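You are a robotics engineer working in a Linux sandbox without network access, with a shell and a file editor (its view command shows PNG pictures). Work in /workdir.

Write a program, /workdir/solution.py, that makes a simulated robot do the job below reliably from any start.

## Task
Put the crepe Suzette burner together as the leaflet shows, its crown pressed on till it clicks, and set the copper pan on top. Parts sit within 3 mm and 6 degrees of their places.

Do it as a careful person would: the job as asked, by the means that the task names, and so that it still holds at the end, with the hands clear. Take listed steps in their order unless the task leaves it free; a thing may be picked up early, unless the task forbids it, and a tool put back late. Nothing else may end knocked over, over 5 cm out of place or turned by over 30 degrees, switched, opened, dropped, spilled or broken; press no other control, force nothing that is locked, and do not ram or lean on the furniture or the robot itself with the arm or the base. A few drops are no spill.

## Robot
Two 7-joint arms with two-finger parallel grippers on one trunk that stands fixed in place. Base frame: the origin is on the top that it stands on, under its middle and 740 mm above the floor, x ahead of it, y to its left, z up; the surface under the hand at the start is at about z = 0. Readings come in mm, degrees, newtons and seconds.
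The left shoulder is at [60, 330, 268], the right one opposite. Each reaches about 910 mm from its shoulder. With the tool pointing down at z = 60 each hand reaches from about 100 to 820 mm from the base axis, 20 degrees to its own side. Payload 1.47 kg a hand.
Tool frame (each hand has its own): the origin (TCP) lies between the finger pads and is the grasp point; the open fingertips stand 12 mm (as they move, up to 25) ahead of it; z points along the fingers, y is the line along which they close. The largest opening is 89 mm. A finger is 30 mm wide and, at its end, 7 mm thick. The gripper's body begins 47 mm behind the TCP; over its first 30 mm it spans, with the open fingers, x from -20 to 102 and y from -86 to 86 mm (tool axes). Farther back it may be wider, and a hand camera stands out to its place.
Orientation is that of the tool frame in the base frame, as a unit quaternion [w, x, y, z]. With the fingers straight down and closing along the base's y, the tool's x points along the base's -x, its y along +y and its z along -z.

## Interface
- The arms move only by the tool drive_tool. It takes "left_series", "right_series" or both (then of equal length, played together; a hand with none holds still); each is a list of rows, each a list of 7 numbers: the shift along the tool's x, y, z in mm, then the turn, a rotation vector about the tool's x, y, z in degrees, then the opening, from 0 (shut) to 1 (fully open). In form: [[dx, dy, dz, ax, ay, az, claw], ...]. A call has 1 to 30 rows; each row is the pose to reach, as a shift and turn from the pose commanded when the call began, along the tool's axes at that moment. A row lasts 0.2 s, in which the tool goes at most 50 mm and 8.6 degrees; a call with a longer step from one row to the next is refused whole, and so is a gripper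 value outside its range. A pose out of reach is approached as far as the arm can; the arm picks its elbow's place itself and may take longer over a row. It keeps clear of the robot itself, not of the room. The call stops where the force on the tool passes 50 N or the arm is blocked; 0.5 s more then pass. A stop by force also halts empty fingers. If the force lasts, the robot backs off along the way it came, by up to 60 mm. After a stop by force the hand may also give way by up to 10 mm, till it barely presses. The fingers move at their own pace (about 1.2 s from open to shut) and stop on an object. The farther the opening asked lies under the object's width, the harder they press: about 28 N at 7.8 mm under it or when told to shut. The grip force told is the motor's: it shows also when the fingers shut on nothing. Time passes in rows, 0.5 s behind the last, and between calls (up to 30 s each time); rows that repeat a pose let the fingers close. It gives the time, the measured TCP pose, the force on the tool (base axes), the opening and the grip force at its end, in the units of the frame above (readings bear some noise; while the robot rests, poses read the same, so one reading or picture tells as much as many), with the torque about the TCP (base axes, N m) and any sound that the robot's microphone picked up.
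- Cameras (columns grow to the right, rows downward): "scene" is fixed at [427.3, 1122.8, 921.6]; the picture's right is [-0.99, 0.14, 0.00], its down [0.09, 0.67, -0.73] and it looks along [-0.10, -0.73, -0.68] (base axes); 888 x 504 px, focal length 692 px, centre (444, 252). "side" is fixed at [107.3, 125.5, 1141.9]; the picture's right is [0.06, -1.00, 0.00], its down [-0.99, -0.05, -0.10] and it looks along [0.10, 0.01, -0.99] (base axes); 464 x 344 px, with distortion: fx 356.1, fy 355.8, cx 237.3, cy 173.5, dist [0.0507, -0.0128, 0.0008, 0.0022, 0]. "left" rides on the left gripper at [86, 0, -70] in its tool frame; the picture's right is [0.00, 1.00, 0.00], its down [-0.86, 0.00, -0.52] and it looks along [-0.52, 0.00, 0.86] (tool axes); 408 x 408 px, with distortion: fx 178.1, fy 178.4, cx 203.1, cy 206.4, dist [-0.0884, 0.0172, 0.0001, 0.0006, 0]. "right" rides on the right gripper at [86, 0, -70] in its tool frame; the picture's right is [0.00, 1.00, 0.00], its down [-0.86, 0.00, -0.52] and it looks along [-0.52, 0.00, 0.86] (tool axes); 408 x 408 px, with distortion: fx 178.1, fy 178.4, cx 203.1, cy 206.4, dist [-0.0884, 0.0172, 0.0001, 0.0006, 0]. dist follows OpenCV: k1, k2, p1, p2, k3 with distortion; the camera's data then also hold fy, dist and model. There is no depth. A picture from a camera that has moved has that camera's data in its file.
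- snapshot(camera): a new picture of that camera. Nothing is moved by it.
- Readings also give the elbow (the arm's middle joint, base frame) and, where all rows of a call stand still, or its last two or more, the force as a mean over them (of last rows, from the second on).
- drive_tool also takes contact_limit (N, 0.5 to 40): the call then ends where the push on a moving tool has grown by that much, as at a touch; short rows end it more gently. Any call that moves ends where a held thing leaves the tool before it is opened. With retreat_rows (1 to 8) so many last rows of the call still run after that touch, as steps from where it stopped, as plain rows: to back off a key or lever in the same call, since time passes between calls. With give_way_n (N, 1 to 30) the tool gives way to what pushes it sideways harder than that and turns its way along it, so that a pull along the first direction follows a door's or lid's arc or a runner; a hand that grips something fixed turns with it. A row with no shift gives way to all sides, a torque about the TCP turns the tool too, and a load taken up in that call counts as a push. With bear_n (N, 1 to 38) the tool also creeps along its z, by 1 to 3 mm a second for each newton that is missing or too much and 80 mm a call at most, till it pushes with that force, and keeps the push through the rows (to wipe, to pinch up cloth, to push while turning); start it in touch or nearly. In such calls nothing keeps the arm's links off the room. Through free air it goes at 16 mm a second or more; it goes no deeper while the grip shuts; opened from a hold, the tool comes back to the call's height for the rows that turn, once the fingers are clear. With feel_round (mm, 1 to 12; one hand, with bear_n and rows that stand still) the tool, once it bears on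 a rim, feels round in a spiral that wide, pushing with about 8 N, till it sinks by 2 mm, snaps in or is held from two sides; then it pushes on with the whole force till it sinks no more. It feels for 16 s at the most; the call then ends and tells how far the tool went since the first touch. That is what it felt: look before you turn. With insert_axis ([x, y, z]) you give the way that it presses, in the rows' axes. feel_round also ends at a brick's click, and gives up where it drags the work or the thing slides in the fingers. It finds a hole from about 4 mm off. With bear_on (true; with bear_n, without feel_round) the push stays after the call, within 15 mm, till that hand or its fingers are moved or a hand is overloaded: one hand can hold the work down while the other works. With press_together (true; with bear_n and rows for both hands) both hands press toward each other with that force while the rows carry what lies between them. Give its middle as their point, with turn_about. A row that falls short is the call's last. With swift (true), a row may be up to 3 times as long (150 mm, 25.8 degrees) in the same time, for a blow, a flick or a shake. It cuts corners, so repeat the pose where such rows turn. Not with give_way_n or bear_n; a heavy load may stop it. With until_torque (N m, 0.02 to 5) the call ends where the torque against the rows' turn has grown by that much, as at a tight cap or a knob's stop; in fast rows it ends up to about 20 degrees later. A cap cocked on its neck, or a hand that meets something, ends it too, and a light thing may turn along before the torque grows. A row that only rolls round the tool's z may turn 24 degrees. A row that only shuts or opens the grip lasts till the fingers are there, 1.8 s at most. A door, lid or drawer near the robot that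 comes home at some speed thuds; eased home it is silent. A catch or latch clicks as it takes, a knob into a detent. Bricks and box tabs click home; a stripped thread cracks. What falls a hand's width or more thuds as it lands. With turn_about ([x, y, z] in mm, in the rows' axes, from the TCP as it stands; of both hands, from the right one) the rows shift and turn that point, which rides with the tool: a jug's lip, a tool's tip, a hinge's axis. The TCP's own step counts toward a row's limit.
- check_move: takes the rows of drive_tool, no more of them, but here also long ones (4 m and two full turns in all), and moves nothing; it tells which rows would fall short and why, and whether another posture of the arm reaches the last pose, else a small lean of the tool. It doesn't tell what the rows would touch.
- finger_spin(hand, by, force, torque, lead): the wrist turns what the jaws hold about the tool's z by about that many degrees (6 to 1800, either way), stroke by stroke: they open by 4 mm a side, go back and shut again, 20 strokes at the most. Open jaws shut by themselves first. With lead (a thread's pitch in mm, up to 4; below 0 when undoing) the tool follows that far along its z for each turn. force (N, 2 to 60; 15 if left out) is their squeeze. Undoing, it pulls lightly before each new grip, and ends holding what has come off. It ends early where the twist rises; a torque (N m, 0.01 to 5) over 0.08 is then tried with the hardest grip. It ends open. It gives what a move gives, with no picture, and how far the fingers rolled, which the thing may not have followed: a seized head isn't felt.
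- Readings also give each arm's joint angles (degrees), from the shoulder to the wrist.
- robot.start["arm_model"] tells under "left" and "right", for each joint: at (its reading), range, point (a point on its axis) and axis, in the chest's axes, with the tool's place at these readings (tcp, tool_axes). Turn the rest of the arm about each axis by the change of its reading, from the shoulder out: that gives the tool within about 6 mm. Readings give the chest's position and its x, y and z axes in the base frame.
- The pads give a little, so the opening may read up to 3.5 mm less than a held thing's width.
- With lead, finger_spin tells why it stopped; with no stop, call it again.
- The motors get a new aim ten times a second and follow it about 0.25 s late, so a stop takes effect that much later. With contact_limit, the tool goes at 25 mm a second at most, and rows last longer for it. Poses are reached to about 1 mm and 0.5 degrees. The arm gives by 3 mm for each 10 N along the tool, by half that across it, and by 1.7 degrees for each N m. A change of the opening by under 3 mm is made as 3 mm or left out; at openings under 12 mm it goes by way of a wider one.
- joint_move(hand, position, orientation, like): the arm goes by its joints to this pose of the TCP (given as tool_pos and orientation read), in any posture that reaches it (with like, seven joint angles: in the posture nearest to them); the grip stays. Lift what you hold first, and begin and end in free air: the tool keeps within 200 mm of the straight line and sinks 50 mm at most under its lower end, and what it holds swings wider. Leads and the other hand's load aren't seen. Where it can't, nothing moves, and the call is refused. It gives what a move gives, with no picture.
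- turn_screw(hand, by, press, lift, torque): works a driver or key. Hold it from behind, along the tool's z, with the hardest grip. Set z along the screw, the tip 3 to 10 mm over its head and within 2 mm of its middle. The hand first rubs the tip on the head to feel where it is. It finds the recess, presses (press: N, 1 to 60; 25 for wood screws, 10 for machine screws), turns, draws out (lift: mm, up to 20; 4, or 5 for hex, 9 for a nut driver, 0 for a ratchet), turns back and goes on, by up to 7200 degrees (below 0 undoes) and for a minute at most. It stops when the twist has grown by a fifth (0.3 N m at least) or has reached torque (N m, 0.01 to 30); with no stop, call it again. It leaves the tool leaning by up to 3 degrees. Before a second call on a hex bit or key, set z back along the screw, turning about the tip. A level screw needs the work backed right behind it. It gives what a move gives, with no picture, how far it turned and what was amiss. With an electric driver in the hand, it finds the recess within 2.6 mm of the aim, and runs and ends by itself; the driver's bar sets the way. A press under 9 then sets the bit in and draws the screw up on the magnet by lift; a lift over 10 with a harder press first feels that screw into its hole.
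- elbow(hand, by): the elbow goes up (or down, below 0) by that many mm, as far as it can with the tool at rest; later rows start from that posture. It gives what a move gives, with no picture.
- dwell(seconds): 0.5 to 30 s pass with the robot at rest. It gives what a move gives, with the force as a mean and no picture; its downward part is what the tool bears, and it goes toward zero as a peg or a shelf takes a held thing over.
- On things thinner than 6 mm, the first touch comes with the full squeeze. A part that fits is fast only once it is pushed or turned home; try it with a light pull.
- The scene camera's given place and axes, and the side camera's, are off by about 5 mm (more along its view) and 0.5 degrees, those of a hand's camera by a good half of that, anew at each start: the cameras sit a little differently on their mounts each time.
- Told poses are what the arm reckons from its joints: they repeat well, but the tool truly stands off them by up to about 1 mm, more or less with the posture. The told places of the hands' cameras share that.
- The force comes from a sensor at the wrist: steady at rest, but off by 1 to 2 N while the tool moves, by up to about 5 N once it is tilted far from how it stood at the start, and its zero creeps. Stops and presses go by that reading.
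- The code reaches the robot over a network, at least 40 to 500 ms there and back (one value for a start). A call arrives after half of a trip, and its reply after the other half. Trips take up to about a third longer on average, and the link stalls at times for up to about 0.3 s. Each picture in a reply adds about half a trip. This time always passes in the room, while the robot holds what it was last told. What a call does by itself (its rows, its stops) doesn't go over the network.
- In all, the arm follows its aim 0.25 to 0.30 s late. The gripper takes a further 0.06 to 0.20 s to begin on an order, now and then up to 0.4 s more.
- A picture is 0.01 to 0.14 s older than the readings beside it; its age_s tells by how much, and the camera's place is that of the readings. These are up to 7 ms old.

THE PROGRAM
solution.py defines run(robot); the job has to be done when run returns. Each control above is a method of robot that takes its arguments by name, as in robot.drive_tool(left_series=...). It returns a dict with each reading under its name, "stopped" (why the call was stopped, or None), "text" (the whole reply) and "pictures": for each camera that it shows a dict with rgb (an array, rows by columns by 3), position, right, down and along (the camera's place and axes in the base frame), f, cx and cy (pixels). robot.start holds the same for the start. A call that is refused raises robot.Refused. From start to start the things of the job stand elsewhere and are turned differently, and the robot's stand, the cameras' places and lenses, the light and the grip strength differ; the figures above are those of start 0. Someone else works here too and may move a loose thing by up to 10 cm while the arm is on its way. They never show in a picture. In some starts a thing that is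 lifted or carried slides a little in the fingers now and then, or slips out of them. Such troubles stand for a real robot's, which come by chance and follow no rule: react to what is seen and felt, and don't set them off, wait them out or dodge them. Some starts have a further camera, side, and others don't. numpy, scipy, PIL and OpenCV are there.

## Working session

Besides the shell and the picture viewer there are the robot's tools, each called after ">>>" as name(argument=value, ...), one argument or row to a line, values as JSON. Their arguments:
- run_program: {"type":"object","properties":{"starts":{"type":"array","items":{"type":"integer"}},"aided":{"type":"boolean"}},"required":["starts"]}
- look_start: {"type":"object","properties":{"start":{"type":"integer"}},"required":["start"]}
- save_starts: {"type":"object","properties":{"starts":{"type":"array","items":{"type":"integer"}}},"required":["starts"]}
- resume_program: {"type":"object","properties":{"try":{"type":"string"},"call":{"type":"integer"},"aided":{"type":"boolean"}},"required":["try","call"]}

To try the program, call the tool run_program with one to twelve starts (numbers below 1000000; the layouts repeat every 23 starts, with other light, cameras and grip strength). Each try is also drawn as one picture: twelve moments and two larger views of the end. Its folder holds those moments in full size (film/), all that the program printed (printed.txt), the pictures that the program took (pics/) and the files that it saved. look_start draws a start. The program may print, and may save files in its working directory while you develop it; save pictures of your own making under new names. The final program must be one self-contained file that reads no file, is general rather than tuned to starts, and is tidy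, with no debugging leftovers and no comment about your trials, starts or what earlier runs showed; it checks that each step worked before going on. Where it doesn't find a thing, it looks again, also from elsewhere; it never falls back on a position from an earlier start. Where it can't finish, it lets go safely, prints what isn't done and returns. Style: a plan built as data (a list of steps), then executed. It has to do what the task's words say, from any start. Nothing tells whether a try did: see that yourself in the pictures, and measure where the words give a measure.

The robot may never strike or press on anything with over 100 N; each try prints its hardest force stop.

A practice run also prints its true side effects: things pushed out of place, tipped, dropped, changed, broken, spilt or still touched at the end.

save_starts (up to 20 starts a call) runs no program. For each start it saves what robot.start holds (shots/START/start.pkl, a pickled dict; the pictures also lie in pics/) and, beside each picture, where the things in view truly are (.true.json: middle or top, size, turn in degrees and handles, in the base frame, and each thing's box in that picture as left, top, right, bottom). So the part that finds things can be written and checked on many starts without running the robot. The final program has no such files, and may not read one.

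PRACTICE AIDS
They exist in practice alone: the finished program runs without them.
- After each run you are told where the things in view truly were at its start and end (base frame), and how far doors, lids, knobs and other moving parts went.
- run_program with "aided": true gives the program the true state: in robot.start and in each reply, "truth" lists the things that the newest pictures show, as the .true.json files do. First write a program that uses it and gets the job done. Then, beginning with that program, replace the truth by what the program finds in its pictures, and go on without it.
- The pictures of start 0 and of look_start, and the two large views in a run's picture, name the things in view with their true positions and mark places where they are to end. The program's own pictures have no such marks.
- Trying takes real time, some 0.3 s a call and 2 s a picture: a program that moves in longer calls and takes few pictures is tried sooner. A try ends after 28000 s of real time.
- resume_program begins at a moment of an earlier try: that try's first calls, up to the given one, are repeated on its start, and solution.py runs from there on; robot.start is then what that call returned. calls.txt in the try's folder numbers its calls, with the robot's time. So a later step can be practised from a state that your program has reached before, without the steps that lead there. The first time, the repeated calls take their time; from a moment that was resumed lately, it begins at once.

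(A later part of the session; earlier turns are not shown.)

```bash
cd /workdir; cat src/a_geom.py src/b_arm.py src/c_parts.py
```

```text
from contextlib import suppress
from dataclasses import dataclass, replace
from functools import cached_property
from itertools import cycle, product
from typing import Callable

import cv2
import numpy as np
from scipy.fft import fft2, ifft2, next_fast_len
from scipy.optimize import least_squares
from scipy.sparse.csgraph import dijkstra
from scipy.spatial.transform import Rotation

# ----------------------------------------------------------------------------
# Geometry. Lengths are in mm, angles in degrees, poses are 4 x 4 matrices.
# ----------------------------------------------------------------------------

X, Y, Z = 0, 1, 2


def spin(axis, degrees):
    """Rotation matrices about one coordinate axis."""
    angle = np.radians(np.asarray(degrees, float))
    i, j = ((1, 2), (2, 0), (0, 1))[axis]
    matrix = np.zeros(angle.shape + (3, 3))
    matrix[..., axis, axis] = 1
    matrix[..., i, i] = matrix[..., j, j] = np.cos(angle)
    matrix[..., j, i] = np.sin(angle)
    matrix[..., i, j] = -np.sin(angle)
    return matrix


def frame(position=(0, 0, 0), rotation=np.eye(3)):
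    pose = np.zeros(np.shape(position)[:-1] + (4, 4))
    pose[..., :3, :3], pose[..., :3, 3], pose[..., 3, 3] = rotation, position, 1
    return pose


def shift(x=0.0, y=0.0, z=0.0):
    return frame((x, y, z))


def turn(axis, degrees):
    return frame(rotation=spin(axis, degrees))


def upright(x, y, z=0.0, yaw=0.0):
    return frame((x, y, z), spin(Z, yaw))


def inverse(pose):
    return frame(-pose[:3, :3].T @ pose[:3, 3], pose[:3, :3].T)


def carry(pose, points):
    return np.asarray(points, float) @ pose[:3, :3].T + pose[:3, 3]


def from_twist(twist):
    """The pose for a shift and a rotation vector."""
    return frame(twist[..., :3], Rotation.from_rotvec(twist[..., 3:], degrees=True).as_matrix())


def to_twist(pose):
    return np.r_[pose[:3, 3], Rotation.from_matrix(pose[:3, :3]).as_rotvec(degrees=True)]


def wrap(degrees, period=360):
    return (np.asarray(degrees) + period / 2) % period - period / 2


def heading(vector):
    return float(np.degrees(np.arctan2(vector[1], vector[0])))


def yaw_of(pose):
    return heading(pose[:3, X])


def lean_of(pose):
    return float(np.degrees(np.arccos(np.clip(pose[Z, Z], -1, 1))))


def length(vectors):
    return np.linalg.norm(vectors, axis=-1)


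def between(values, low, high):
    return (values > low) & (values < high)


@dataclass
class Block:
    """A box with rounded upright edges that stands on its pose; a cylinder is all rounding."""

    pose: np.ndarray
    height: float
    radius: float = 0.0
    half_x: float = 0.0
    half_y: float = 0.0
    bore: float = 0.0
    trust: float = 1.0       # gaps count so many times over where the block's place is known closely
    least: float = -np.inf   # no gap counts as less, for a place that is only better avoided

    def placed(self, pose, trust=1.0):
        return replace(self, pose=pose @ self.pose, trust=trust)

    def distance(self, points):
        x, y, z = np.moveaxis((points - self.pose[:3, 3]) @ self.pose[:3, :3], -1, 0)
        beside = corner_distance(abs(x) - self.half_x, abs(y) - self.half_y) - self.radius
        if self.bore:
            beside = np.maximum(beside, self.bore - np.hypot(x, y))
        return corner_distance(beside, np.maximum(-z, z - self.height))

    def balls(self):
        """Balls (x, y, z, radius) that roughly fill a block that is no wider than long."""
        radius = self.radius + self.half_y
        inset = min(radius / 2, self.height / 2)
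        return placed_balls(self.pose, np.array([
            (x, 0, z, radius) for x in np.arange(-self.half_x, self.half_x + 1, 22.0)
            for z in np.arange(inset, self.height - inset + 1, 20.0)]))


def placed_balls(pose, balls):
    return np.c_[carry(pose, balls[:, :3]), balls[:, 3]]


def corner_distance(a, b):
    """Signed distance from the quadrant in which both a and b are negative."""
    return np.hypot(np.maximum(a, 0), np.maximum(b, 0)) + np.minimum(np.maximum(a, b), 0)


# ----------------------------------------------------------------------------
# The arms: kinematics, bulk and paths through free air
# ----------------------------------------------------------------------------

UPPER_ARM = np.array([52.5, 0, 293.0])
FOREARM = np.array([-77.5, 0, 342.5])
WRIST_TO_TCP = np.array([-76.0, 0, 247.0])
FINGERS_DOWN = frame(rotation=np.diag([-1.0, 1, -1]))
CAMERA = shift(86, 0, -70) @ turn(Y, -31.15) @ turn(Z, 90)
FULL_GAP = 89.0
JOINT_WEIGHT = np.array([1, 1, 0.7, 0.8, 0.5, 0.5, 0.2])
PATH_SEARCHES = ((25, 50), (13, 120), (5, 500))  # the margins that a way should keep, and the tries with each
CARRY_MARGIN = 20.0
MOST_AZIMUTH = 150.0    # no arm swings round behind its shoulder
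OWN_MARGIN = 5.0        # added where an arm comes near itself
FINGERTIP_GRACE = 18.0  # fingertips may come this much nearer to the table
CARRY_HEIGHTS = (15, 45, 80, 120, 165)

# Balls (link, x, y, z, radius) that cover the left arm; the right one is its mirror image.
LINK_BALLS = np.array([
    (1, 0, -60, 0, 60), (1, 0, -52, 70, 60), (1, 0, -15, 130, 58), (1, 0, 0, 190, 55),
    (2, 25, 0, 245, 55), (2, 52, 0, 293, 58),
    (3, 0, 72, 0, 60), (3, -62, 70, 45, 62), (3, -77, 30, 110, 60), (3, -77, 0, 170, 52),
    (4, 0, 20, -120, 50), (4, 0, 55, -60, 46), (4, 0, 55, 0, 50),
    (5, 0, 0, 0, 50), (5, -76, 0, -5, 52), (5, -76, 0, 40, 48), (5, -76, 0, 85, 48)])
UPPER_BALLS, LOWER_BALLS = slice(0, 4), slice(10, None)

# The pole that stands between the arms.
POLE = [Block(shift(), 50, radius=52), Block(shift(), 110, radius=25),
        Block(shift(-20, 0, 83), 28, radius=20, half_x=77, half_y=13),
        Block(shift(0, 0, 105) @ turn(Y, -15.3), 760, radius=24),
        Block(shift(-60, 0, 780), 200, radius=60, half_x=130)]
FENCE = Block(shift(-1100), 2000, half_x=1000)  # no arm crosses over behind the pole


def finger_reach(gap):
    """How far the fingertips stand ahead of the TCP at this opening."""
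    return np.sqrt(55**2 - (gap / 2 - 8.9) ** 2) - 30


def gripper_balls(gap):
    """Balls (x, y, z, radius) in the tool frame that cover the gripper and its camera."""
    y, z = gap / 2, finger_reach(gap)
    finger = [(x, y + 4, z - back, 5) for x in (-10, 0, 10) for back in (5, 15, 25)]
    finger += [(x, y + 10, z - 36, 10) for x in (-6, 6)]
    linkage = [(0, y + 18, z - 48, 16), (0, y + 25, z - 61, 19), (0, y / 2 + 32, -72, 22)]
    side = np.array(finger + linkage + [(0, 33, -68, 29), (0, 24, -100, 37), (0, 48, -155, 15)])
    middle = [(0, 0, -68, 29), (0, 0, -135, 45), (-40, 0, -90, 22), (-40, 0, -112, 22),
              (98, 0, -82, 22), (72, 0, -100, 13), (50, 0, -116, 13)]
    return np.vstack([side, side * (1, -1, 1, 1), middle])


def effort(turns):
    """How much it takes to turn the joints by these angles."""
    return length(turns * JOINT_WEIGHT)


def passage(start, goal, step=1.5):
    return np.linspace(start, goal, int(effort(goal - start) / step) + 2)


def grow(tree, target, free):
    """Extend a tree, a list of ways from its root, towards a posture. Gives the new way, if it gets anywhere."""
    way = tree[effort(np.array([way[-1] for way in tree]) - target).argmin()]
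    postures = passage(way[-1], target)
    reached = np.cumprod(free(postures)).sum()
    if reached < min(5, len(postures)):
        return None
    tree.append(way + [target if reached == len(postures) else postures[reached * 3 // 4]])
    return tree[-1]


def shortened(way, free):
    """The way without the postures that can be left out."""
    for index in range(len(way) - 1, 1, -1):
        if free(passage(way[0], way[index])).all():
            return way[:1] + shortened(way[index:], free)
    return way[:1] + shortened(way[1:], free) if way else way


def cheapest(nodes, costs, free):
    """The cheapest free way from the first of some postures to the second, or None. Cost 0 means no leg.

    Legs are tested only when they lie on the way; those next to a blocked one become dearer.
    """
    checked = set()
    while len(checked) < 800:
        before = dijkstra(costs, indices=1, return_predecessors=True)[1]
        route = [0]
        while route[-1] > 1 or len(route) == 1:
            route.append(before[route[-1]])
        if route[-1] < 0:
            break
        fresh = [leg for leg in zip(route, route[1:]) if leg not in checked]
        if not fresh:
            return list(nodes[route])
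        for a, b in fresh:
            checked |= {(a, b), (b, a)}
            if not free(passage(nodes[a], nodes[b])).all():
                costs[a, b] = costs[b, a] = 0
                costs[[a, b]] *= 1.2
                costs[:, [a, b]] *= 1.2
    return None


class Arm:
    """The geometry of one arm. Joint angles come singly or as rows."""

    def __init__(self, name, start):
        model = start["arm_model"][name]
        self.shoulder = np.add(start["chest position"], model["point"][0])
        self.side = np.sign(self.shoulder[Y])
        self.sense = np.where(np.arange(7) % 2, 1, model["axis"][0][Z])
        self.low, self.high = np.array(model["range"]).T
        self.low[0], self.high[0] = -MOST_AZIMUTH, MOST_AZIMUTH
        foot = shift(*self.shoulder[:2])
        self.column = [Block(foot, 20, radius=64), Block(foot, 325, radius=52),
                       Block(foot @ shift(-60), 90, radius=10, half_x=30, half_y=25)]
        self.shoulder_room = Block(foot @ shift(z=205), 200, radius=120)

    def links(self, joints):
        """The place and the axes of each link; the last one is the tool."""
        angles = np.asarray(joints, float) * self.sense
        place = np.broadcast_to(self.shoulder, angles.shape[:-1] + (3,))
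        axes, links = np.eye(3), []
        for index, offset in enumerate((None, None, None, UPPER_ARM, FOREARM, None, WRIST_TO_TCP)):
            if offset is not None:
                place = place + axes @ offset
            axes = axes @ spin(Y if index % 2 else Z, angles[..., index] + 180 * (index == 6))
            links.append((place, axes))
        return links

    def tool(self, joints):
        return frame(*self.links(joints)[-1])

    def balls(self, joints, tool_balls):
        """Centres and radii of the balls that cover the arm and what rides on its tool."""
        links = self.links(joints)
        groups = [LINK_BALLS[LINK_BALLS[:, 0] == index, 1:4] * (1, self.side, 1) for index in range(6)]
        centres = [place[..., None, :] + group @ np.swapaxes(axes, -1, -2)
                   for (place, axes), group in zip(links, groups + [tool_balls[:, :3]])]
        return np.concatenate(centres, -2), np.r_[LINK_BALLS[:, 4], tool_balls[:, 3]]

    def gaps(self, joints, tool_balls, room):
        """How near the arm comes to the table, to itself and to each of the room's blocks."""
        centres, radii = self.balls(joints, tool_balls)
        lower = centres[..., LOWER_BALLS, :]
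        own = length(lower[..., None, :] - centres[..., None, UPPER_BALLS, :]) - radii[UPPER_BALLS]
        own = np.min([own.min(-1)] + [block.distance(lower) for block in self.column], 0)
        gaps = [centres[..., Z] - radii + np.where(radii <= 10, FINGERTIP_GRACE, 0),
                own - radii[LOWER_BALLS] - OWN_MARGIN]
        gaps += [np.maximum((block.distance(centres) - radii) * block.trust, block.least) for block in room]
        return np.stack([gap.min(-1) for gap in gaps], -1)

    def clearance(self, joints, tool_balls, room):
        return self.gaps(joints, tool_balls, room).min(-1)

    def postures(self, pose):
        """Joint angles that put the tool there, sampled along the elbow's free swing."""
        axes = pose[:3, :3] * (-1, -1, 1)
        away = axes.T @ (pose[:3, 3] - self.shoulder)
        j7 = wrap(heading((-away[X], away[Y])) + np.arange(-180, 180, 3.0))
        wrist_axes = axes @ spin(Z, -j7)
        span = pose[:3, 3] - wrist_axes @ WRIST_TO_TCP - self.shoulder
        upper, fore = length(UPPER_ARM), length(FOREARM)
        with np.errstate(invalid="ignore"):
            j4 = np.degrees(np.arccos((length(span) ** 2 - upper**2 - fore**2) / (2 * upper * fore))
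                            + np.arctan2(*UPPER_ARM[::2]) - np.arctan2(*FOREARM[::2]))
            by_elbow = spin(Y, -j4) @ UPPER_ARM + FOREARM
            by_wrist = np.einsum("nji,nj->ni", wrist_axes, span)
            roll = np.degrees(np.arcsin(-by_wrist[:, Y] / by_elbow[:, X]))
        found = []
        for j5 in (roll, wrap(180 - roll)):
            j6 = wrap(np.degrees(np.arctan2(by_elbow[:, X] * np.cos(np.radians(j5)), by_elbow[:, Z])
                                 - np.arctan2(by_wrist[:, X], by_wrist[:, Z])))
            ball = wrist_axes @ spin(Y, -j6) @ spin(Z, -j5) @ spin(Y, -j4)
            for way in (1, -1):
                j1 = np.degrees(np.arctan2(way * ball[:, 1, 2], way * ball[:, 0, 2]))
                j2 = np.degrees(way * np.arccos(np.clip(ball[:, 2, 2], -1, 1)))
                j3 = np.degrees(np.arctan2(way * ball[:, 2, 1], -way * ball[:, 2, 0]))
                found.append(np.stack([j1, j2, j3, j4, j5, j6, j7], 1))
        joints = np.concatenate(found) * self.sense
        return joints[between(joints, self.low + 4, self.high - 4).all(1)]

    def strain(self, joints):
        """How awkward postures are: twisted, straight at elbow or wrist, or near the joints' ends."""
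        spare = np.minimum(joints - self.low, self.high - joints)
        return ((joints[..., 2] / 45) ** 2 + (joints[..., 4] / 70) ** 2 + (joints[..., 6] / 200) ** 2
                + ((np.maximum(22 - spare, 0) / 10) ** 2).sum(-1)
                + (np.maximum(68 - joints[..., 3], 0) / 8) ** 2
                + (np.maximum(20 - abs(joints[..., 5]), 0) / 10) ** 2)

    def nearest(self, pose, joints):
        """The posture for this pose that lies closest to the given one, if there is any."""
        found = self.postures(pose)
        return found[effort(found - joints).argmin()] if len(found) else None

    def freedom(self, ends, tool_balls, room, margin):
        """A test of postures on a way between two ends: they keep a margin, as far as the ends allow."""
        at_ends = self.gaps(ends, tool_balls, room)

        def free(joints):
            needed = (at_ends - 3 + 0.7 * effort(joints[:, None] - ends)[..., None]).min(1)
            return (self.gaps(joints, tool_balls, room) > np.minimum(needed, margin)).all(1)

        return free

    def path(self, start, goal, tool_balls, room):
        """Postures to pass through from start to goal in free air, both included, or None."""
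        ends, chance = np.array([start, goal]), np.random.default_rng(0)

        def aim(nearby):
            if chance.random() < 0.4:
                return chance.normal(nearby, 9 / JOINT_WEIGHT)
            back, out = chance.uniform((-10, -30), (45, 30))
            middle = start + chance.random() * (goal - start) + (0, -back, 0, -out, 0, back + out, 0)
            return chance.normal(middle, chance.uniform(0, 15) / JOINT_WEIGHT)

        for margin, rounds in PATH_SEARCHES:
< truncated lines 352-417 >
...z."""
    sides = [line((a[0], y, a[1]), (b[0], y, b[1])) for a, b in zip(outline, outline[1:]) for y in (-half, half)]
    corners = [line((x, -half, z), (x, half, z), 1.0) for x, z in dict.fromkeys(outline)]
    return np.vstack(sides + corners)


def box(x0, x1, half, z0, z1):
    return plate([(x0, z0), (x0, z1), (x1, z1), (x1, z0), (x0, z0)], half)


def moved(pose, edges):
    return np.c_[carry(pose, edges[:, :3]), edges[:, 3:] @ pose[:3, :3].T]


@dataclass
class Grasp:
    tool: np.ndarray    # the tool's pose in the part's frame
    width: float
    opening: float
    cost: float
    inset: float = 0.0  # so much of the way in and out goes along the fingers

    @property
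    def release(self):
        return min(self.opening, self.width + 12)

    def balls(self, gap):
        """The gripper's bulk at the grasp and on its way there along the fingers."""
        balls = gripper_balls(gap)
        return np.vstack([balls, balls - (0, 0, self.inset, 0)]) if self.inset else balls


def pinches(place, width, opening, tilts=(0, 15, -15, 30, -30, 45, -45), cost=0.0):
    """Grasps whose fingertips reach down to `place` and close along its y, upright or leaning."""
    grasps = []
    for tilt in tilts:
        lean = np.sin(np.radians(tilt))
        tool = place @ shift(z=(15 - 20 * abs(lean)) * abs(lean)) @ turn(Y, tilt) @ turn(Z, 180) @ FINGERS_DOWN
        tool = tool @ shift(-20 * lean, 0, -finger_reach(width))
        grasps.append(Grasp(tool, width, opening, cost + abs(tilt) / 12 + (tilt < 0)))
    return grasps


@dataclass(eq=False)
class Shape:
    name: str
    edges: np.ndarray
    solid: Callable      # solid(x, y, z) is true inside the thing
    bulk: list           # blocks that enclose it
    marks: list = ()     # (kind, level samples, weight): what it is known by from afar
    drums: list = ()     # upright cylinders as blocks, whose outline depends on the view
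    period: float = 360  # it is the same after a turn by so much; 0 if it is round
    grasps: list = ()
    lookalikes: list = ()  # poses in which it looks nearly the same
    sides: list = ()       # poses in which it comes to lie if it falls over
    side_marks: list = ()

    def attitude(self, pose):
        """The way of resting on the table, upright or on a side, that is nearest to this pose."""
        return max([UPRIGHT, *self.sides], key=lambda attitude: attitude[Z, :3] @ pose[Z, :3])

    def propped(self, pose):
        """Whether in this pose it would be lying on something other than the table."""
        stand = pose @ inverse(self.attitude(pose))
        return lean_of(stand) > 5 or stand[Z, 3] > 5

    def outline(self, eye):
        """Its edges for an eye at this place in its frame."""
        edges = [self.edges]
        for drum in self.drums:
            towards = carry(inverse(drum.pose), eye)[:2]
            if length(towards) > drum.radius:
                aside = np.degrees(np.arccos(drum.radius / length(towards)))
                side = line((drum.radius + 0.01, 0, 0), (drum.radius + 0.01, 0, drum.height))
                edges += [moved(drum.pose @ turn(Z, heading(towards) + way * aside), side) for way in (-1, 1)]
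        return np.vstack(edges)


def rolling(radius):
    """The sides of a round thing."""
    return [shift(z=radius) @ turn(X, 90)]


def joined(members):
    """One shape made of several (shape, pose); the first gives it its name."""
    def solid(*coordinates):
        points = np.stack(coordinates, -1)
        return np.any([shape.solid(*np.moveaxis(carry(inverse(pose), points), -1, 0)) for shape, pose in members], 0)

    return replace(members[0][0], solid=solid,
                   edges=np.vstack([moved(pose, shape.edges) for shape, pose in members]),
                   drums=[drum.placed(pose) for shape, pose in members for drum in shape.drums])


def base_shape():
    """The post with its notch stands towards -y."""
    post = [plate([(x * 14.5, 16), (x * 9.6, 71.8)], 7.35) for x in (-1, 1)]
    post.append(plate([(-4.55, 64.8), (4.55, 64.8)], 7.35))
    steps = [circle(*step) for step in ((84.8, 1.8), (84.8, 12), (80.9, 16), (56.1, 16), (53.4, 24),
                                        (31.1, 24), (31.1, 32.2), (27.3, 32.2))]

    def solid(x, y, z):
        r = np.hypot(x, y)
        body = z < np.interp(r, [53.4, 56, 56.05, 80.9, 84.7, 84.75], [24, 22, 16, 16, 12, -99])
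        top = np.interp(abs(x), [4.55, 7.6, 9.6, 14.5, 14.6], [64.8, 71.8, 71.8, 16, -99])
        return (z > 1.8) & (body | between(r, 27.3, 31.1) & (z < 32.2) | between(y, -69.8, -55.1) & (z < top))

    return Shape(
        "burner base", np.vstack(steps + [moved(shift(0, -62.45), np.vstack(post))]), solid,
        bulk=[Block(shift(), 16, 85), Block(shift(), 24, 56), Block(shift(), 32, 31, bore=26),
              Block(shift(0, -62.5), 72, half_x=12, half_y=7.5)],
        marks=[(EDGE, circle(84.8, 10), 0.3), (DARK, rings((45, 75), 16), 0.3), (WARM, circle(29, 32), 0.2),
               (WARM, rings((3, 6), 62, 0, -62), 0.1), (WARM, rings((3, 6), 32, 0, -62), 0.1)],
        grasps=[grasp for yaw in (60, 90, 120, 240, 270, 300) for grasp in
                pinches(upright(0, 0, 25.5, yaw), 62.2, 80, [0])])


def cup_shape():
    def solid(x, y, z):
        r = np.hypot(x, y)
        return (r < 25) & between(z, 0, np.where(r > 21.85, 36, 4))

    return Shape(
        "fuel cup", np.vstack([rings((25, 21.85), 36), circle(25, 0), circle(21.85, 4)]), solid,
        bulk=[Block(shift(), 36, 25)],
        marks=[(EDGE, circle(25, 36), 0.4), (EDGE, circle(21.85, 36), 0.6), (EDGE, circle(23, 3), 0.3),
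               (WARM, rings((5, 12, 19), 36), -1.0)],
        drums=[Block(shift(z=2), 33, 25)], period=0, grasps=pinches(shift(z=12), 50, 70), sides=rolling(25))


def wick_shape():
    def solid(x, y, z):
        return between(z, 0, np.interp(np.hypot(x, y), [5.2, 6.95, 7, 20.9, 21], [54, 51, 26, 26, -99]))

    return Shape(
        "wick block", np.vstack([rings((21, 7), 26), circle(21, 1.5), circle(5.2, 54)]), solid,
        bulk=[Block(shift(), 26, 21), Block(shift(), 54, 7)],
        marks=[(EDGE, circle(21, 26), 0.5), (EDGE, circle(21, 3), 0.3), (WARM, rings((2, 4), 36), 0.25),
               (WARM, rings((2, 4), 46), 0.25), (WARM, rings((17, 26), 26), -0.5)],
        drums=[Block(shift(z=3), 22, 21), Block(shift(z=27), 24, 7)],
        period=0, grasps=pinches(shift(z=35), 14, 34), sides=rolling(21))


def crown_shape():
    def solid(x, y, z):
        return between(np.hypot(x, y), 7.8, 29) & between(z, 0, 14)

    return Shape(
        "burner crown", np.vstack([rings((29, 7.8), 14), circle(29, 0)]), solid,
        bulk=[Block(shift(), 14, 29)],
        marks=[(EDGE, circle(29, 14), 0.5), (EDGE, circle(7.8, 14), 0.15), (WARM, rings((13, 19, 25), 14), 0.45),
               (WARM, rings((39, 45), 14), -0.6)],
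        drums=[Block(shift(z=1), 12, 29)], period=0, grasps=pinches(shift(z=2.5), 58, 78))


def regulator_shape():
    """The disc lies at the origin and the arm runs along x."""
    edges = [circle(25, z, arc=(10, 350)) for z in (0, 3.1)] + [stripes(26, 83, (-3.7, 3.7), z) for z in (0, 3.1)]
    edges += [circle(2.54, 3.1, *(spin(Z, angle) @ (18.57, 0, 0))[:2]) for angle in range(0, 360, 30)]
    edges += [rings((11.57, 7.64), 11), circle(11.57, 3.1), box(84.1, 119.7, 7.7, 0, 14)]

    def solid(x, y, z):
        r = np.hypot(x, y)
        return ((between(r, 7.64, 25) | between(x, 20, 90) & (abs(y) < 3.7)) & between(z, 0, 3.1)
                | between(r, 7.64, 11.57) & between(z, 0, 11)
                | between(x, 84.1, 119.7) & (abs(y) < 7.7) & between(z, 0, 14))

    grasps = pinches(upright(100, 0, 3, 180), 16, 36) + pinches(upright(100, 0, 3, 0), 16, 36, cost=4)
    for yaw in (0, 45, 135, 180, 225, 315):
        grasps += pinches(upright(0, 0, 4.8, yaw), 23.1, 40, cost=4 + 2 * between(yaw, 90, 270))
    return Shape(
        "flame regulator", np.vstack(edges), solid,
        bulk=[Block(shift(), 3, 25), Block(shift(), 11, 11.6), Block(shift(55), 3, half_x=35, half_y=4),
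              Block(shift(102), 14, half_x=18, half_y=7.7)],
        marks=[(EDGE, circle(25, 3), 0.35), (EDGE, stripes(28, 82, (-3.7, 3.7), 3), 0.3),
               (EDGE, stripes(86, 118, (-8.5, 8.5), 10), 0.2), (DARK, stripes(88, 116, (-4, 0, 4), 10), 0.4),
               (DARK, stripes(70, 135, (-24, 24), 10), -0.4), (WARM, rings((12, 20), 3), -0.4)],
        grasps=grasps)


NOTCHES = (90, -30, 210)


def guard_shape():
    """The window faces -y, as the base's post does."""
    edges = []
    for radius in (57, 60):
        front = -np.sqrt(radius**2 - 15**2)
        edges += [circle(radius, 0, arc=(-73, 253)), circle(radius, 62, arc=(-103, -77))]
        edges += [line((x, front, 0), (x, front, 62)) for x in (-15, 15)]
        edges += [circle(radius, 84, arc=(angle + 5, angle + 115)) for angle in NOTCHES]
    notch = moved(shift(0, -58.33), plate([(-4.5, 84), (-4.5, 70), (4.5, 70), (4.5, 84)], 1.5))
    edges += [moved(turn(Z, angle + 90), notch) for angle in NOTCHES]

    def solid(x, y, z):
        in_notch = (abs(wrap(np.degrees(np.arctan2(y, x)) - 90, 120)) < 4.55) & (z > 70)
        in_window = (abs(x) < 15) & (y < 0) & (z < 62)
        return between(np.hypot(x, y), 57, 60) & between(z, 0, 84) & ~in_notch & ~in_window

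    grasps = [grasp for angle in NOTCHES for offset in (30, 60, 90) for way in (90, -90)
              for grasp in pinches(turn(Z, angle + offset) @ upright(57.7, 0, 60, way), 5, 26, (0, 15, -15))]
    return Shape(
        "wind guard", np.vstack(edges), solid,
        bulk=[Block(shift(), 84, 60, bore=57)],
        marks=[(EDGE, rings((56.5, 60.5), 84), 0.5), (WARM, circle(58.5, 76), 0.35), (WARM, circle(58.5, 32), 0.35)],
        drums=[Block(shift(z=2), 81, 60)], grasps=grasps, lookalikes=[turn(Z, 120), turn(Z, 240)],
        sides=rolling(60))


def support_shape():
    """The slot that straddles the guard's wall lies at the origin, the tall tip towards x."""
    outline = [(-14.6, 0), (-14.6, 16), (-34.6, 30.3), (-34.6, 42.2), (17.5, 42.2), (22.5, 49),
               (29, 49), (29, 32.3), (14.6, 16), (14.6, 0)]

    def solid(x, y, z):
        top = np.interp(x, [17.5, 22.5], [42.2, 49])
        bottom = np.interp(x, [-34.6, -14.6, -14.5, 14.5, 14.6, 29], [30.3, 16, 0, 0, 16, 32.3])
        return (abs(y) < 3.95) & between(x, -34.6, 29) & between(z, bottom, top)

    grasps = pinches(upright(21, 0, 24, 180), 8, 22) + pinches(upright(-22, 0, 25, 0), 8, 22, cost=0.5)
    grasps += [grasp for yaw in (0, 180) for grasp in pinches(upright(0, 0, 33, yaw), 8, 22, cost=4)]
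    sides = {way: shift(z=4) @ turn(X, 90 * way) @ shift(z=-30) for way in (1, -1)}
    for way, facing in product(sides, (1, -1)):
        towards_top = facing * np.array([45, 35, 55, 15, 0, -15])
        lying = pinches(upright(-2.8, -7 * way, 1, -90 * way * facing), 63.6, 80, towards_top, cost=5)
        lying += pinches(upright(-5, 8.9 * way, 1, 90 - 90 * facing), 42.2, 54, (0, 15, -15), cost=5)
        grasps += [replace(grasp, tool=inverse(sides[way]) @ grasp.tool) for grasp in lying]
    edges = plate(outline, 4)
    around = np.vstack([line((-46, 0, z), (41, 0, z), 3) for z in range(-10, 60, 3)])
    inside = solid(*around[:, :3].T)
    return Shape(
        "pan support", edges, solid,
        bulk=[Block(shift(-3, 0, 16), 30, half_x=32, half_y=4), Block(shift(), 16, half_x=15, half_y=4)],
        marks=[(EDGE, stripes(-33, 27, (-4, 4), 42), 0.4), (DARK, stripes(-32, 26, (-1, 1), 38), 0.5),
               (DARK, stripes(-50, 45, (-24, 24), 38), -0.7)],
        grasps=grasps, lookalikes=[shift(-5) @ turn(Z, 180)], sides=list(sides.values()),
        side_marks=[(EDGE, edges[edges[:, Y] == 4] * (1, 0, 1, 1, 1, 1), 0.5), (DARK, around[inside], 0.7),
                    (DARK, around[~inside], -0.8)])


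SLOTS = [shift(0, y, 4) for y in (-45, 0, 45)]


def rack_shape():
    def solid(x, y, z):
        return (abs(x) < 30) & (abs(y) < 65) & between(z, 0, 16)

    edges = box(-30, 30, 65, 0, 16)
    return Shape(
        "slotted block", edges, solid,
        bulk=[Block(shift(), 16, half_x=30, half_y=65)],
        marks=[(EDGE, edges[edges[:, Z] == 16], 0.6), (WARM, stripes(-26, 26, (-59, -22, 22, 59), 16), 0.6),
               (WARM, stripes(-26, 26, (-80, 80), 16), -0.3), (DARK, stripes(-24, 24, (-45, 0, 45), 38), 0.2),
               (DARK, stripes(-60, 60, (-90, 90), 16), -0.2)],
        period=180)


def pan_shape():
    """The bowl lies at the origin and the handle runs along x."""
    handle = [(91, 23), (112, 35), (200, 43), (200, 34.6), (112, 26.6), (95, 17)]

    def solid(x, y, z):
        r = np.hypot(x, y)
        return ((r < 89.8) & between(z - np.interp(r, [69, 89.8], [2, 27]), -3, -0.2)
                | (abs(y) < 7.4) & between(x, 89, 200)
                & between(z - np.interp(x, [91, 112, 200], [23, 35, 43]), -8.4, 0))

    on_wall = shift(76, 0, 9.8) @ turn(Y, 39.8)
    grasps = [replace(grasp, inset=34) for angle in range(20, 341, 16) for way in (90, -90) for grasp in
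              pinches(turn(Z, angle) @ on_wall @ turn(Z, way), 3, 12, [0], 6 - 6 * np.cos(np.radians(angle)))]
    return Shape(
        "copper pan", np.vstack([circle(89.8, 27), circle(69, 2), plate(handle, 7.4)]), solid,
        bulk=[Block(shift(), 28, 90), Block(shift(145, 0, 20), 24, half_x=55, half_y=7.4)],
        marks=[(EDGE, circle(89.8, 26), 0.45), (EDGE, circle(69, 3), 0.3),
               (WARM, stripes(105, 195, (-3, 3), 36), 0.35)],
        grasps=grasps)


def leaflet_shape():
    """A board that leans back towards y, with three rows of drawings on it and a wall behind it."""
    sheet = shift(0, -94) @ turn(X, 62.5)

    def printed(middles, half, up):
        return moved(sheet, np.vstack([line((x - half, up, 0), (x + half, up, 0), 4) for x in middles]))

    def solid(x, y, z):
        return (abs(x) < 210) & (y < 45) & between(z, 0, (y + 93) * 1.9)

    rules = [printed([0], 205, up) for up in (0, 90, 178, 265, 297)]
    columns = [moved(sheet, line((x, 92, 0), (x, 265, 0), 4)) for x in (-210, -100, 0, 100, 210)]
    wall = Block(shift(0, 610), 2000, half_x=3000, half_y=500)
    odds_and_ends = Block(shift(0, 50), 140, half_x=3000, half_y=70, least=8)
    drawings, paper = (-150, -50, 50, 145), (-100, 0, 100)
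    return Shape(
        "leaflet", np.vstack(rules + columns), solid,
        bulk=[Block(sheet @ shift(0, 150, -100), 102, half_x=212, half_y=152), wall, odds_and_ends],
        marks=[(INK, printed(drawings, 22, 195), 0.35), (INK, printed(paper, 12, 228), -0.3),
               (INK, printed(drawings, 20, 114), 0.35), (INK, printed(paper, 16, 114), -0.35),
               (INK, printed((-117, 82), 20, 40), 0.3), (INK, printed((-178, -45, 0, 25), 18, 40), -0.35)])


BASE, CUP, WICK, CROWN, REGULATOR = base_shape(), cup_shape(), wick_shape(), crown_shape(), regulator_shape()
GUARD, SUPPORT, RACK, PAN = guard_shape(), support_shape(), rack_shape(), pan_shape()
LEAFLET = leaflet_shape()
```

```bash
cd /workdir; sed -n 258,292p src/b_arm.py; sed -n 1,36p src/c_parts.py; cat src/d_vision.py
```

```text
            back, out = chance.uniform((-10, -30), (45, 30))
            middle = start + chance.random() * (goal - start) + (0, -back, 0, -out, 0, back + out, 0)
            return chance.normal(middle, chance.uniform(0, 15) / JOINT_WEIGHT)

        for margin, rounds in PATH_SEARCHES:
            free = self.freedom(ends, tool_balls, room, margin)
            trees = [[start]], [[goal]]
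            for count in range(rounds):
                tree, other = trees if count % 2 else trees[::-1]
                target = aim(tree[chance.integers(len(tree))][-1]) if count else goal
                branch = grow(tree, np.clip(target, self.low + 4, self.high - 4) if count else goal, free)
                meeting = branch and grow(other, branch[-1], free)
                if meeting and np.allclose(meeting[-1], branch[-1]):
                    way = branch + meeting[::-1]
                    return shortened(way if count % 2 else way[::-1], free)
        return None

    def low_path(self, guide, tool_balls, room):
        """Short legs near a path through free air that keep a load level and close above the table."""
        guide = np.vstack([passage(a, b, 7)[:-1] for a, b in zip(guide, guide[1:])] + guide[-1:])
        end, chance = self.tool(guide[-1]), np.random.default_rng(0)
        on_table = end[Z, 3] - (carry(end, tool_balls[:, :3])[:, Z] - tool_balls[:, 3]).min()
        nodes = [guide[0], guide[-1], *guide[1:-1]]
        for posture in chance.choice(np.vstack([guide, passage(guide[0], guide[-1], 10)]), 300):
            tool = self.tool(posture)
            place = chance.normal(tool[:2, 3], chance.uniform(20, 100))
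            axes = spin(Z, chance.normal(yaw_of(tool @ inverse(end)), 10)) @ end[:3, :3]
            nodes += [self.nearest(frame([*place, on_table + height], axes), posture) for height in CARRY_HEIGHTS]
        nodes = np.array([node for node in nodes if node is not None])
        free = self.freedom(nodes[:2], tool_balls, room, CARRY_MARGIN)
        nodes = nodes[free(nodes)]
        tools, efforts = self.tool(nodes), effort(nodes[:, None] - nodes)
        risks = np.maximum(tools[:, Z, 3] - on_table, 0) / 30 + 40 * (1 - tools[:, Z, :3] @ end[Z, :3])
        short = (length(tools[:, None, :3, 3] - tools[:, :3, 3]) < 140) & (efforts < 35)
        return cheapest(nodes, short * (efforts + 5) * (1 + np.add.outer(risks, risks)), free)


# ----------------------------------------------------------------------------
# The things on the table. Each has its own frame, with z = 0 under its foot.
# ----------------------------------------------------------------------------

EDGE_STEP = 2.0
EDGE, DARK, WARM, INK = "edge", "dark", "warm", "ink"
UPRIGHT = np.eye(4)


def circle(radius, z, x=0.0, y=0.0, arc=(0, 360)):
    """Edge samples: rows of a point and the edge's direction there."""
    count = round(np.radians(arc[1] - arc[0]) * radius / EDGE_STEP)
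    angle = np.radians(arc[0] + (np.arange(count) + 0.5) / count * (arc[1] - arc[0]))
    cos, sin = np.cos(angle), np.sin(angle)
    return np.c_[x + radius * cos, y + radius * sin, z + 0 * angle, -sin, cos, 0 * angle]


def line(start, end, step=EDGE_STEP):
    span = np.subtract(end, start, dtype=float)
    count = max(2, round(length(span) / step))
    share = np.arange(1, count + 1)[:, None] / (count + 1)
    return np.c_[start + share * span, np.tile(span / length(span), (count, 1))]


def rings(radii, z, x=0.0, y=0.0):
    return np.vstack([circle(radius, z, x, y) for radius in radii])


def stripes(x0, x1, ys, z):
    return np.vstack([line((x0, y, z), (x1, y, z)) for y in ys])


def plate(outline, half):
    """The edges of a plate with this outline in x and z."""


# ----------------------------------------------------------------------------
# Seeing: things are picked out on charts of the table, then fitted by their edges
# ----------------------------------------------------------------------------

FAR = 1e5
CLEAR, SURE, PLAUSIBLE = 0.6, 0.33, 0.2  # scores of a fit: beyond doubt, enough from close by, enough from afar
LEANS = np.array([turn(Z, way) @ turn(X, lean) @ turn(Z, -way) for lean in range(0, 49, 12)
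                  for way in np.linspace(0, 360, lean // 2 or 1, endpoint=False)])


def edge_tensor(image, blur):
    """The products of the colour gradients, as three channels."""
    smooth = cv2.GaussianBlur(image, (0, 0), blur)
    dx, dy = (cv2.Sobel(smooth, -1, *order, scale=0.125) for order in ((1, 0), (0, 1)))
    return np.dstack([(a * b) @ np.full(3, 1 / 3, np.float32) for a, b in ((dx, dx), (dx, dy), (dy, dy))])


def sample(image, places, how=cv2.INTER_LINEAR):
    return cv2.remap(image, places.astype(np.float32), None, how)


def edge_fields(tensor, faint, spreads):
    """Thinned edges as two channels, the cosine and sine of twice their direction, blurred by each spread."""
    doubled = tensor[..., 2] - tensor[..., 0] - 2j * tensor[..., 1]
    strength, across = np.sqrt(abs(doubled)), np.angle(-doubled) / 2
    places = np.dstack(np.indices(strength.shape, np.float32)[::-1])
    step = np.dstack([np.cos(across), np.sin(across)])
    crest = (strength >= sample(strength, places + step)) & (strength > sample(strength, places - step))
    doubled *= crest / (strength**2 + faint**2)
    field = np.dstack([doubled.real, doubled.imag])
    return [cv2.GaussianBlur(field, (0, 0), spread) * (2.3 * spread) for spread in spreads]


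def doubled_direction(directions):
    x, y = np.moveaxis(directions, -1, 0)[:2]
    return np.stack([x * x - y * y, 2 * x * y], -1) / (x * x + y * y + 1e-12)[..., None]


def gripper_solid(gap):
    def solid(x, y, z):
        back, aside = finger_reach(gap) + 2 - z, abs(y) - gap / 2
        finger = (abs(x) < 17) & between(back, 0, 90) & between(aside, -1, np.interp(back, [25, 60], [11, 44]))
        links = (abs(x) < 17) & (back > 48) & between(aside, -14, 0)
        return finger | links | (abs(x) < 30) & (abs(y) < 62) & between(z, -140, -38)
    return solid


def camera_pose(picture):
    axes = Rotation.from_matrix(np.c_[picture["right"], picture["down"], picture["along"]])
    return frame(picture["position"], axes.as_matrix())


class View:
    """One picture, with its camera and with the parts of the robot that are in its way."""

    def __init__(self, picture, mount, robot_balls, tool=None, gap=FULL_GAP):
        self.rgb = np.asarray(picture["rgb"], np.uint8)
        self.told = camera_pose(picture)
        self.pose = self.told @ mount
        self.focal = np.float32([picture["f"], picture.get("fy", picture["f"])])
        self.centre = np.float32([picture["cx"], picture["cy"]])
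        self.distortion = np.float32(picture.get("dist", np.zeros(5)))
        self.tool = tool
        self.screens = [] if tool is None else [(tool, gripper_solid(gap))]
        self.depth = self.clear_depth(robot_balls)
        if tool is not None:
            robot_balls = np.vstack([robot_balls, placed_balls(tool, gripper_balls(gap)[:-3])])
        self.open = np.float32(self.clear_depth(robot_balls) == FAR)
        self.zoom = 1 if tool is None else 2
        enlarged = cv2.resize(np.float32(self.rgb), None, fx=self.zoom, fy=self.zoom, interpolation=cv2.INTER_CUBIC)
        self.tensor = edge_tensor(enlarged, self.zoom / 2) * self.zoom**2

    @cached_property
    def fields(self):
        """Edges blurred widely and narrowly."""
        return [cv2.resize(field, self.rgb.shape[1::-1], interpolation=cv2.INTER_AREA)
                for field in edge_fields(self.tensor, 3.0, (2.5 * self.zoom, self.zoom))]

    @cached_property
    def lit(self):
        """How far each pixel's surroundings are bright enough for edges to show."""
        grey = cv2.blur(self.rgb.mean(2), (3, 3))
        brightest = cv2.dilate(grey, np.ones((5, 5))) / np.percentile(grey[self.open > 0], 85)
        return np.clip((brightest - 0.12) / 0.16, 0.1, 1).astype(np.float32)

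    @cached_property
    def tints(self):
        """How dark and how warm in colour each pixel is beside the table."""
        pixels = self.rgb[self.open > 0]
        low, high = np.percentile(pixels.sum(1), (55, 92))
        table = np.median(pixels[between(pixels.sum(1), low - 1, high + 1)], 0)
        relative = (cv2.GaussianBlur(np.float32(self.rgb), (0, 0), 0.6) + 6) / np.float32(table + 6)
        warm = np.clip((np.log(relative[..., 0] / relative[..., 2]) - 0.25) / 0.3, 0, 1)
        return {DARK: np.clip((0.62 - relative.mean(2)) / 0.2, 0, 1) * (1 - warm), WARM: warm}

    def pixels(self, points):
        """Where points, given in the camera's frame, lie in the picture."""
        flat = np.clip(points[..., :2] / np.maximum(points[..., 2:], 1), -2.5, 2.5)
        k1, k2, p1, p2, k3 = self.distortion
        r2 = flat[..., :1] ** 2 + flat[..., 1:] ** 2
        skew = np.array([p2, p1])
        bent = flat * (1 + r2 * (k1 + r2 * (k2 + r2 * k3)) + 2 * (flat @ skew)[..., None]) + r2 * skew
        return bent * self.focal + self.centre

    def project(self, poses, edges):
        """The pixels of edge samples, and the step in pixels from one sample to the next."""
        axes = np.swapaxes(poses[..., :3, :3], -1, -2)
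        points = edges[:, :3] @ axes + poses[..., None, :3, 3]
        pixels = self.pixels(points)
        return pixels, (self.pixels(points + 0.1 * EDGE_STEP * edges[:, 3:] @ axes) - pixels) * 10

    def clear_depth(self, balls):
        """How far each pixel sees before it meets one of these balls."""
        depth = np.full(self.rgb.shape[:2], FAR, np.float32)
        centres = carry(inverse(self.pose), balls[:, :3])
        around = circle(6, 0)[:, :3] / 6
        for index in np.argsort(-length(centres)):
            centre, radius = centres[index], balls[index, 3]
            if centre[Z] > 0.7 * radius:
                rim = self.pixels(around @ np.linalg.svd(centre[None])[2][::-1] * radius + centre)
                cv2.fillConvexPoly(depth, cv2.convexHull(rim.round().astype(np.int32)), length(centre))
        return np.pad(depth[3:-3, 3:-3], 3)

    def visible(self, shape, pose, screens):
        """The edges of a shape at this pose that neither it nor anything else hides."""
        eye = self.pose[:3, 3]
        edges = shape.outline(carry(inverse(pose), eye))
        pixels, steps = self.project(inverse(self.pose) @ pose, edges)
        in_front = length(carry(pose, edges[:, :3]) - eye) < sample(self.depth, pixels[None], cv2.INTER_NEAREST)[0]
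        edges = edges[in_front & (length(steps) > 0.15)]
        for place, solid in [(pose, shape.solid), *self.screens, *screens]:
            points = carry(inverse(place) @ pose, edges[:, :3])
            rays = carry(inverse(place), eye) - points
            reach = length(rays)[:, None]
            share = np.minimum(np.linspace(1.5, min(reach.max(initial=2), 330), 170) / reach, 1)
            inside = solid(*(points.T[..., None] + rays.T[..., None] * share).astype(np.float32))
            edges = edges[~inside.any(1)]
        return edges

    def seek(self, pixels, normals, reach):
        """How far along each normal the picture has an edge, and how distinct it is."""
        offsets = np.arange(-reach, reach + 0.01, 0.25)
        places = (pixels[:, None] + offsets[:, None] * normals[:, None]) * self.zoom + (self.zoom - 1) / 2
        xx, xy, yy = np.moveaxis(sample(self.tensor, places, cv2.INTER_CUBIC), -1, 0)
        a, b = normals[:, :1], normals[:, 1:]
        across = np.sqrt(np.maximum(xx * a * a + 2 * xy * a * b + yy * b * b, 0))
        along = np.sqrt(np.maximum(xx + yy - across**2, 0))[:, 1:-1]
        before, here, after = across[:, :-2], across[:, 1:-1], across[:, 2:]
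        crest = (here > before) & (here >= after) & (here > 2.5) & (here > 2 * along)
        merit = crest * np.sqrt(here) * np.exp(-2 * (offsets[1:-1] / reach) ** 2)
        best = np.arange(len(pixels)), merit.argmax(1)
        bend = np.minimum(before[best] - 2 * here[best] + after[best], -1e-6)
        between_samples = np.clip(0.125 * (before[best] - after[best]) / bend, -0.25, 0.25)
        return offsets[1:-1][best[1]] + between_samples, crest[best] * np.minimum(here[best] / 10, 1)


def adjust(sights, seen_from, spread, reaches=(3, 2, 1.5, 1.25)):
    """Fit some numbers so that edges meet the pictures; also tell how much of each sight then does.

    A sight is a view with the edges that show in it. seen_from(view, numbers) gives their pose
    in that camera, and spread how far from zero the numbers may be expected.
    """
    numbers, nudges = np.zeros(len(spread)), np.eye(len(spread)) * 0.01
    for reach in reaches:
        rows = []
        for view, edges in sights:
            poses = np.array([seen_from(view, numbers + nudge) for nudge in [0, *nudges]])
            pixels, steps = view.project(poses, edges)
            normals = steps[0, :, ::-1] * (1, -1) / length(steps[0])[:, None]
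            offsets, distinct = view.seek(pixels[0], normals, reach)
            slopes = ((pixels[1:] - pixels[0]) * normals).sum(-1).T / 0.01
            extent = np.minimum(length(steps[0]) / 2, 1) * sample(view.lit, pixels[:1])[0]
            rows.append((slopes, offsets, distinct, extent))
        slopes, offsets, distinct, _ = map(np.concatenate, zip(*rows))
        worth = np.concatenate([extent / (1 + extent.sum() / 60) for *_, extent in rows])
        change, prior = np.zeros(len(spread)), np.diag(1 / np.square(spread))
        for _ in range(5):
            weights = worth * distinct / (0.2 + (offsets - slopes @ change) ** 2 * (1.6 / reach) ** 2)
            weighted = slopes.T * weights
            change = np.linalg.solve(weighted @ slopes + prior, weighted @ offsets - prior @ numbers)
        numbers = numbers + change
    tallies = [(extent @ ((distinct > 0) & (abs(offsets - slopes @ change) < 0.6)), extent.sum())
               for slopes, offsets, distinct, extent in rows]
    return numbers, np.array(tallies)


def agreement(sights, poses, sharp):
    """How well the edges of the sights lie on edges in the pictures, for each of many poses."""
    total, extent = np.zeros(len(poses)), 10.0
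    for view, edges in sights:
        pixels, steps = view.project(inverse(view.pose) @ poses, edges[::1 + len(edges) // 300])
        field = sample(view.fields[sharp], pixels)
        weights = np.minimum(length(steps[0]) / 2, 1)
        total += np.minimum((field * doubled_direction(steps)).sum(-1), 1) @ weights
        extent += weights.sum()
    return total / extent


@dataclass
class Fit:
    pose: np.ndarray
    score: float   # the share of its visible edges that the pictures bear out
    extent: float  # how much of its edges is visible, in pairs of pixels

    def __lt__(self, other):
        return self.score < other.score


def sights_of(shape, pose, views, screens):
    sights = [(view, view.visible(shape, pose, screens)) for view in views]
    return [sight for sight in sights if len(sight[1]) > 3]


def fit(shape, pose, views, spread, screens=(), pivot=None, hunt=True):
    """Fit a shape's pose. It may be off by about `spread`, a twist about the pivot frame."""
    pivot = pose if pivot is None else pivot
    spread = np.maximum(spread, 0.01)
    local = inverse(pivot) @ pose
    sights = sights_of(shape, pose, views, screens)
    if sights and hunt:
        best, chance = np.zeros(6), np.random.default_rng(0)
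        for scale, sharp in ((1, 0), (0.5, 0), (0.3, 1), (0.12, 1)):
            twists = best + np.vstack([np.zeros(6), chance.normal(0, scale * spread, (300, 6))])
            merit = agreement(sights, pivot @ from_twist(twists) @ local, sharp)
            best = twists[(merit - 0.004 * length(twists / spread) ** 2).argmax()]
        local = from_twist(best) @ local
        sights = sights_of(shape, pivot @ local, views, screens)
    if not sights:
        return Fit(pose, 0.0, 0.0)
    twist, tallies = adjust(sights, lambda view, twist: inverse(view.pose) @ pivot @ from_twist(twist) @ local,
                            spread, (2, 1.5, 1.25, 1.25))
    matched, extent = tallies.sum(0)
    return Fit(pivot @ from_twist(twist) @ local, matched / (extent + 3), extent)


def plainest(fits, slack=0.06):
    """The first of some ever freer fits that is about as good as the best."""
    return next(found for found in fits if found.score > max(fits).score - slack - 7 / (found.extent + 20))


def clearest(fits, enough=CLEAR):
    """The first of some fits that is good enough, or else the best."""
    best = Fit(UPRIGHT, 0.0, 0.0)
    for found in fits:
        best = max(best, found)
        if best.score > enough:
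            break
    return best


def best_turn(shape, pose, views, screens):
    """The pose, turned about its own upright to where the shape's edges agree best."""
    coarse = [pose @ turn(Z, yaw) for yaw in range(0, 360, 30)]
    fine = frame(np.zeros((15, 3)), spin(Z, np.arange(-14, 15, 2)))
    merits = [agreement(sights_of(shape, middle, views, screens), middle @ fine, 0) for middle in coarse]
    i, j = np.unravel_index(np.argmax(merits), np.shape(merits))
    return coarse[i] @ fine[j]


def mounting(shape, views, poses, screens):
    """How a hand's camera truly sits, from the poses that one thing seemed to have in its views."""
    spread = np.array([3, 3, 3, 0.4, 0.4, 0.4, 8, 8, 0.5, 0.1, 0.1, 4])
    sights = [(view, view.visible(shape, pose, screens)) for view, pose in zip(views, poses)]

    def seen_from(view, numbers):
        return inverse(view.told @ from_twist(numbers[:6])) @ stand @ from_twist(numbers[6:])

    def misfit(numbers):
        return np.concatenate([numbers / spread] + [
            np.subtract(*view.project(np.array([seen_from(view, numbers), inverse(view.pose) @ pose]),
                                      edges[::10])[0]).ravel() for (view, edges), pose in zip(sights, poses)])

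    stand = upright(*poses[-1][:2, 3], 0, yaw_of(poses[-1]))
    rough = least_squares(misfit, np.zeros(12)).x
    rest, tallies = adjust(sights, lambda view, numbers: seen_from(view, rough + numbers), spread)
    return from_twist((rough + rest)[:6]), stand @ from_twist((rough + rest)[6:]), min(np.divide(*tallies.T))


class Chart:
    """What some views show of a stretch of the table, mapped from above at any height."""

    def __init__(self, views, low, high, cell=2.0):
        self.views, self.cell, self.spectra = views, cell, {}
        counts = [next_fast_len(int(span / cell)) for span in np.subtract(high, low)]
        self.places = np.dstack(np.indices(counts[::-1])[::-1]) * cell + low

    def spectrum(self, kind, z):
        """The evidence for edges or for a tint at this height, ready for correlating."""
        if (kind, z) not in self.spectra:
            total, weights = 0, 0.01
            plane = np.float32(np.dstack([self.places, np.full(self.places.shape[:2], z)]))
            for view in self.views:
                points = cv2.transform(plane, inverse(view.pose)[:3])
                pixels = view.pixels(points)
                footprint = length(points) ** 3 / float(view.focal[0] ** 2 * abs(view.pose[Z, 3] - z))
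                weight = sample(view.open, pixels) / footprint
                if kind == EDGE:
                    tensor = edge_tensor(sample(np.float32(view.rgb), pixels, cv2.INTER_CUBIC), 0.7)
                    evidence = edge_fields(tensor, self.cell * 0.8, [1.0])[0] @ np.complex64([1, 1j])
                elif kind == INK:
                    grey = cv2.blur(sample(view.rgb.mean(2), pixels), (3, 3)) + 20
                    paper = cv2.morphologyEx(grey, cv2.MORPH_CLOSE, np.ones((round(100 / self.cell),) * 2))
                    evidence = np.clip((0.88 - grey / paper) / 0.15, 0, 1)
                else:
                    evidence = sample(view.tints[kind], pixels)
                total, weights = total + weight * evidence, weights + weight
            self.spectra[kind, z] = fft2((total / weights).astype(np.complex64))
        return self.spectra[kind, z]

    def likeness(self, marks, pose):
        """How much each place looks like these marks, if they are posed so about it."""
        total = 0
        for kind, samples, weight in marks:
            samples = moved(pose, samples)
            stencil = np.zeros(self.places.shape[:2], np.complex64)
            columns, rows = np.round(samples[:, :2] / self.cell).astype(int).T
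            values = doubled_direction(samples[:, 3:]) @ (1, 1j) if kind == EDGE else 1
            np.add.at(stencil, (rows, columns), values * weight / len(samples))
            total = total + self.spectrum(kind, round(samples[0, Z])) * fft2(stencil).conj()
        return ifft2(total).real

    def candidates(self, shape, allowed, count):
        """The likeliest poses of a shape among the allowed places, with their likeness."""
        yaws = np.arange(0, 360, 4.5)
        ways = [(shape.marks, turn(Z, yaw)) for yaw in yaws[yaws <= (shape.period if shape is not GUARD else 0)]]
        ways += [(shape.side_marks, turn(Z, yaw) @ side) for side in shape.sides for yaw in yaws[::2]
                 if shape.side_marks]
        best, best_way = np.full(allowed.shape, -1.0), np.zeros(allowed.shape, int)
        for index, way in enumerate(ways):
            likeness = self.likeness(*way)
            best_way[likeness > best] = index
            best = np.maximum(best, likeness)
        self.spectra.clear()
        best, found = np.where(allowed, best, -1), []
        for _ in range(count):
            peak = np.unravel_index(best.argmax(), best.shape)
            found.append((shift(*self.places[peak]) @ ways[best_way[peak]][1], best[peak]))
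            best[length(self.places - self.places[peak]) < 20] = -1
        return found

    def relief(self, things):
        """How high these things stand over each place."""
        heights = np.zeros(self.places.shape[:2], np.float32)
        for thing in things:
            points = carry(thing.pose, thing.shape.edges[:, :3])
            under = between(self.places, points.min(0)[:2] - 2, points.max(0)[:2] + 2).all(-1)
            for z in np.arange(1, points[:, Z].max(), 2):
                local = carry(inverse(thing.pose), np.insert(self.places[under], Z, z, 1))
                heights[under] = np.maximum(heights[under], (z + 1) * thing.shape.solid(*local.T))
        return heights

    def tumbled(self, shape, relief, middle, count):
        """The likeliest poses of a shape that has fallen near a place and lies as low as the relief lets it."""
        places = self.places[::2, ::2][(abs(self.places[::2, ::2] - middle) < 52).all(-1)]
        points = shape.edges[::1 + len(shape.edges) // 150, :3]
        ways = [turn(Z, yaw) @ side for side in shape.sides for yaw in range(0, 360, 12)]
        ways += [turn(Z, yaw) for yaw in range(0, 360 if shape.period and shape is not GUARD else 1, 8)]
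        poses, merits = [], []
        for way in ways:
            leaning = LEANS @ frame(rotation=way[:3, :3]) @ shift(*-points.mean(0))
            lifts = np.array([
                (sample(relief, (places[:, None] + below[:, :2] - self.places[0, 0]) / self.cell, cv2.INTER_NEAREST)
                 - below[:, Z]).max(1) for below in (carry(lean, points) for lean in leaning)])
            lean, place = np.nonzero(lifts < lifts.min(0) + 4)
            poses.append(frame(np.c_[places[place], lifts[lean, place]]) @ leaning[lean])
            sights = sights_of(shape, shift(*middle, np.median(lifts[0])) @ leaning[0], self.views, ())
            merits.append(agreement([(view, edges[::3]) for view, edges in sights], poses[-1], 0))
        poses, merits = np.vstack(poses), np.concatenate(merits)
        for _ in range(count):
            best = poses[merits.argmax()]
            merits[length((poses - best)[:, :3] @ np.c_[points[::30], np.ones(len(points[::30]))].T).max(1) < 18] = -1
            yield best
```

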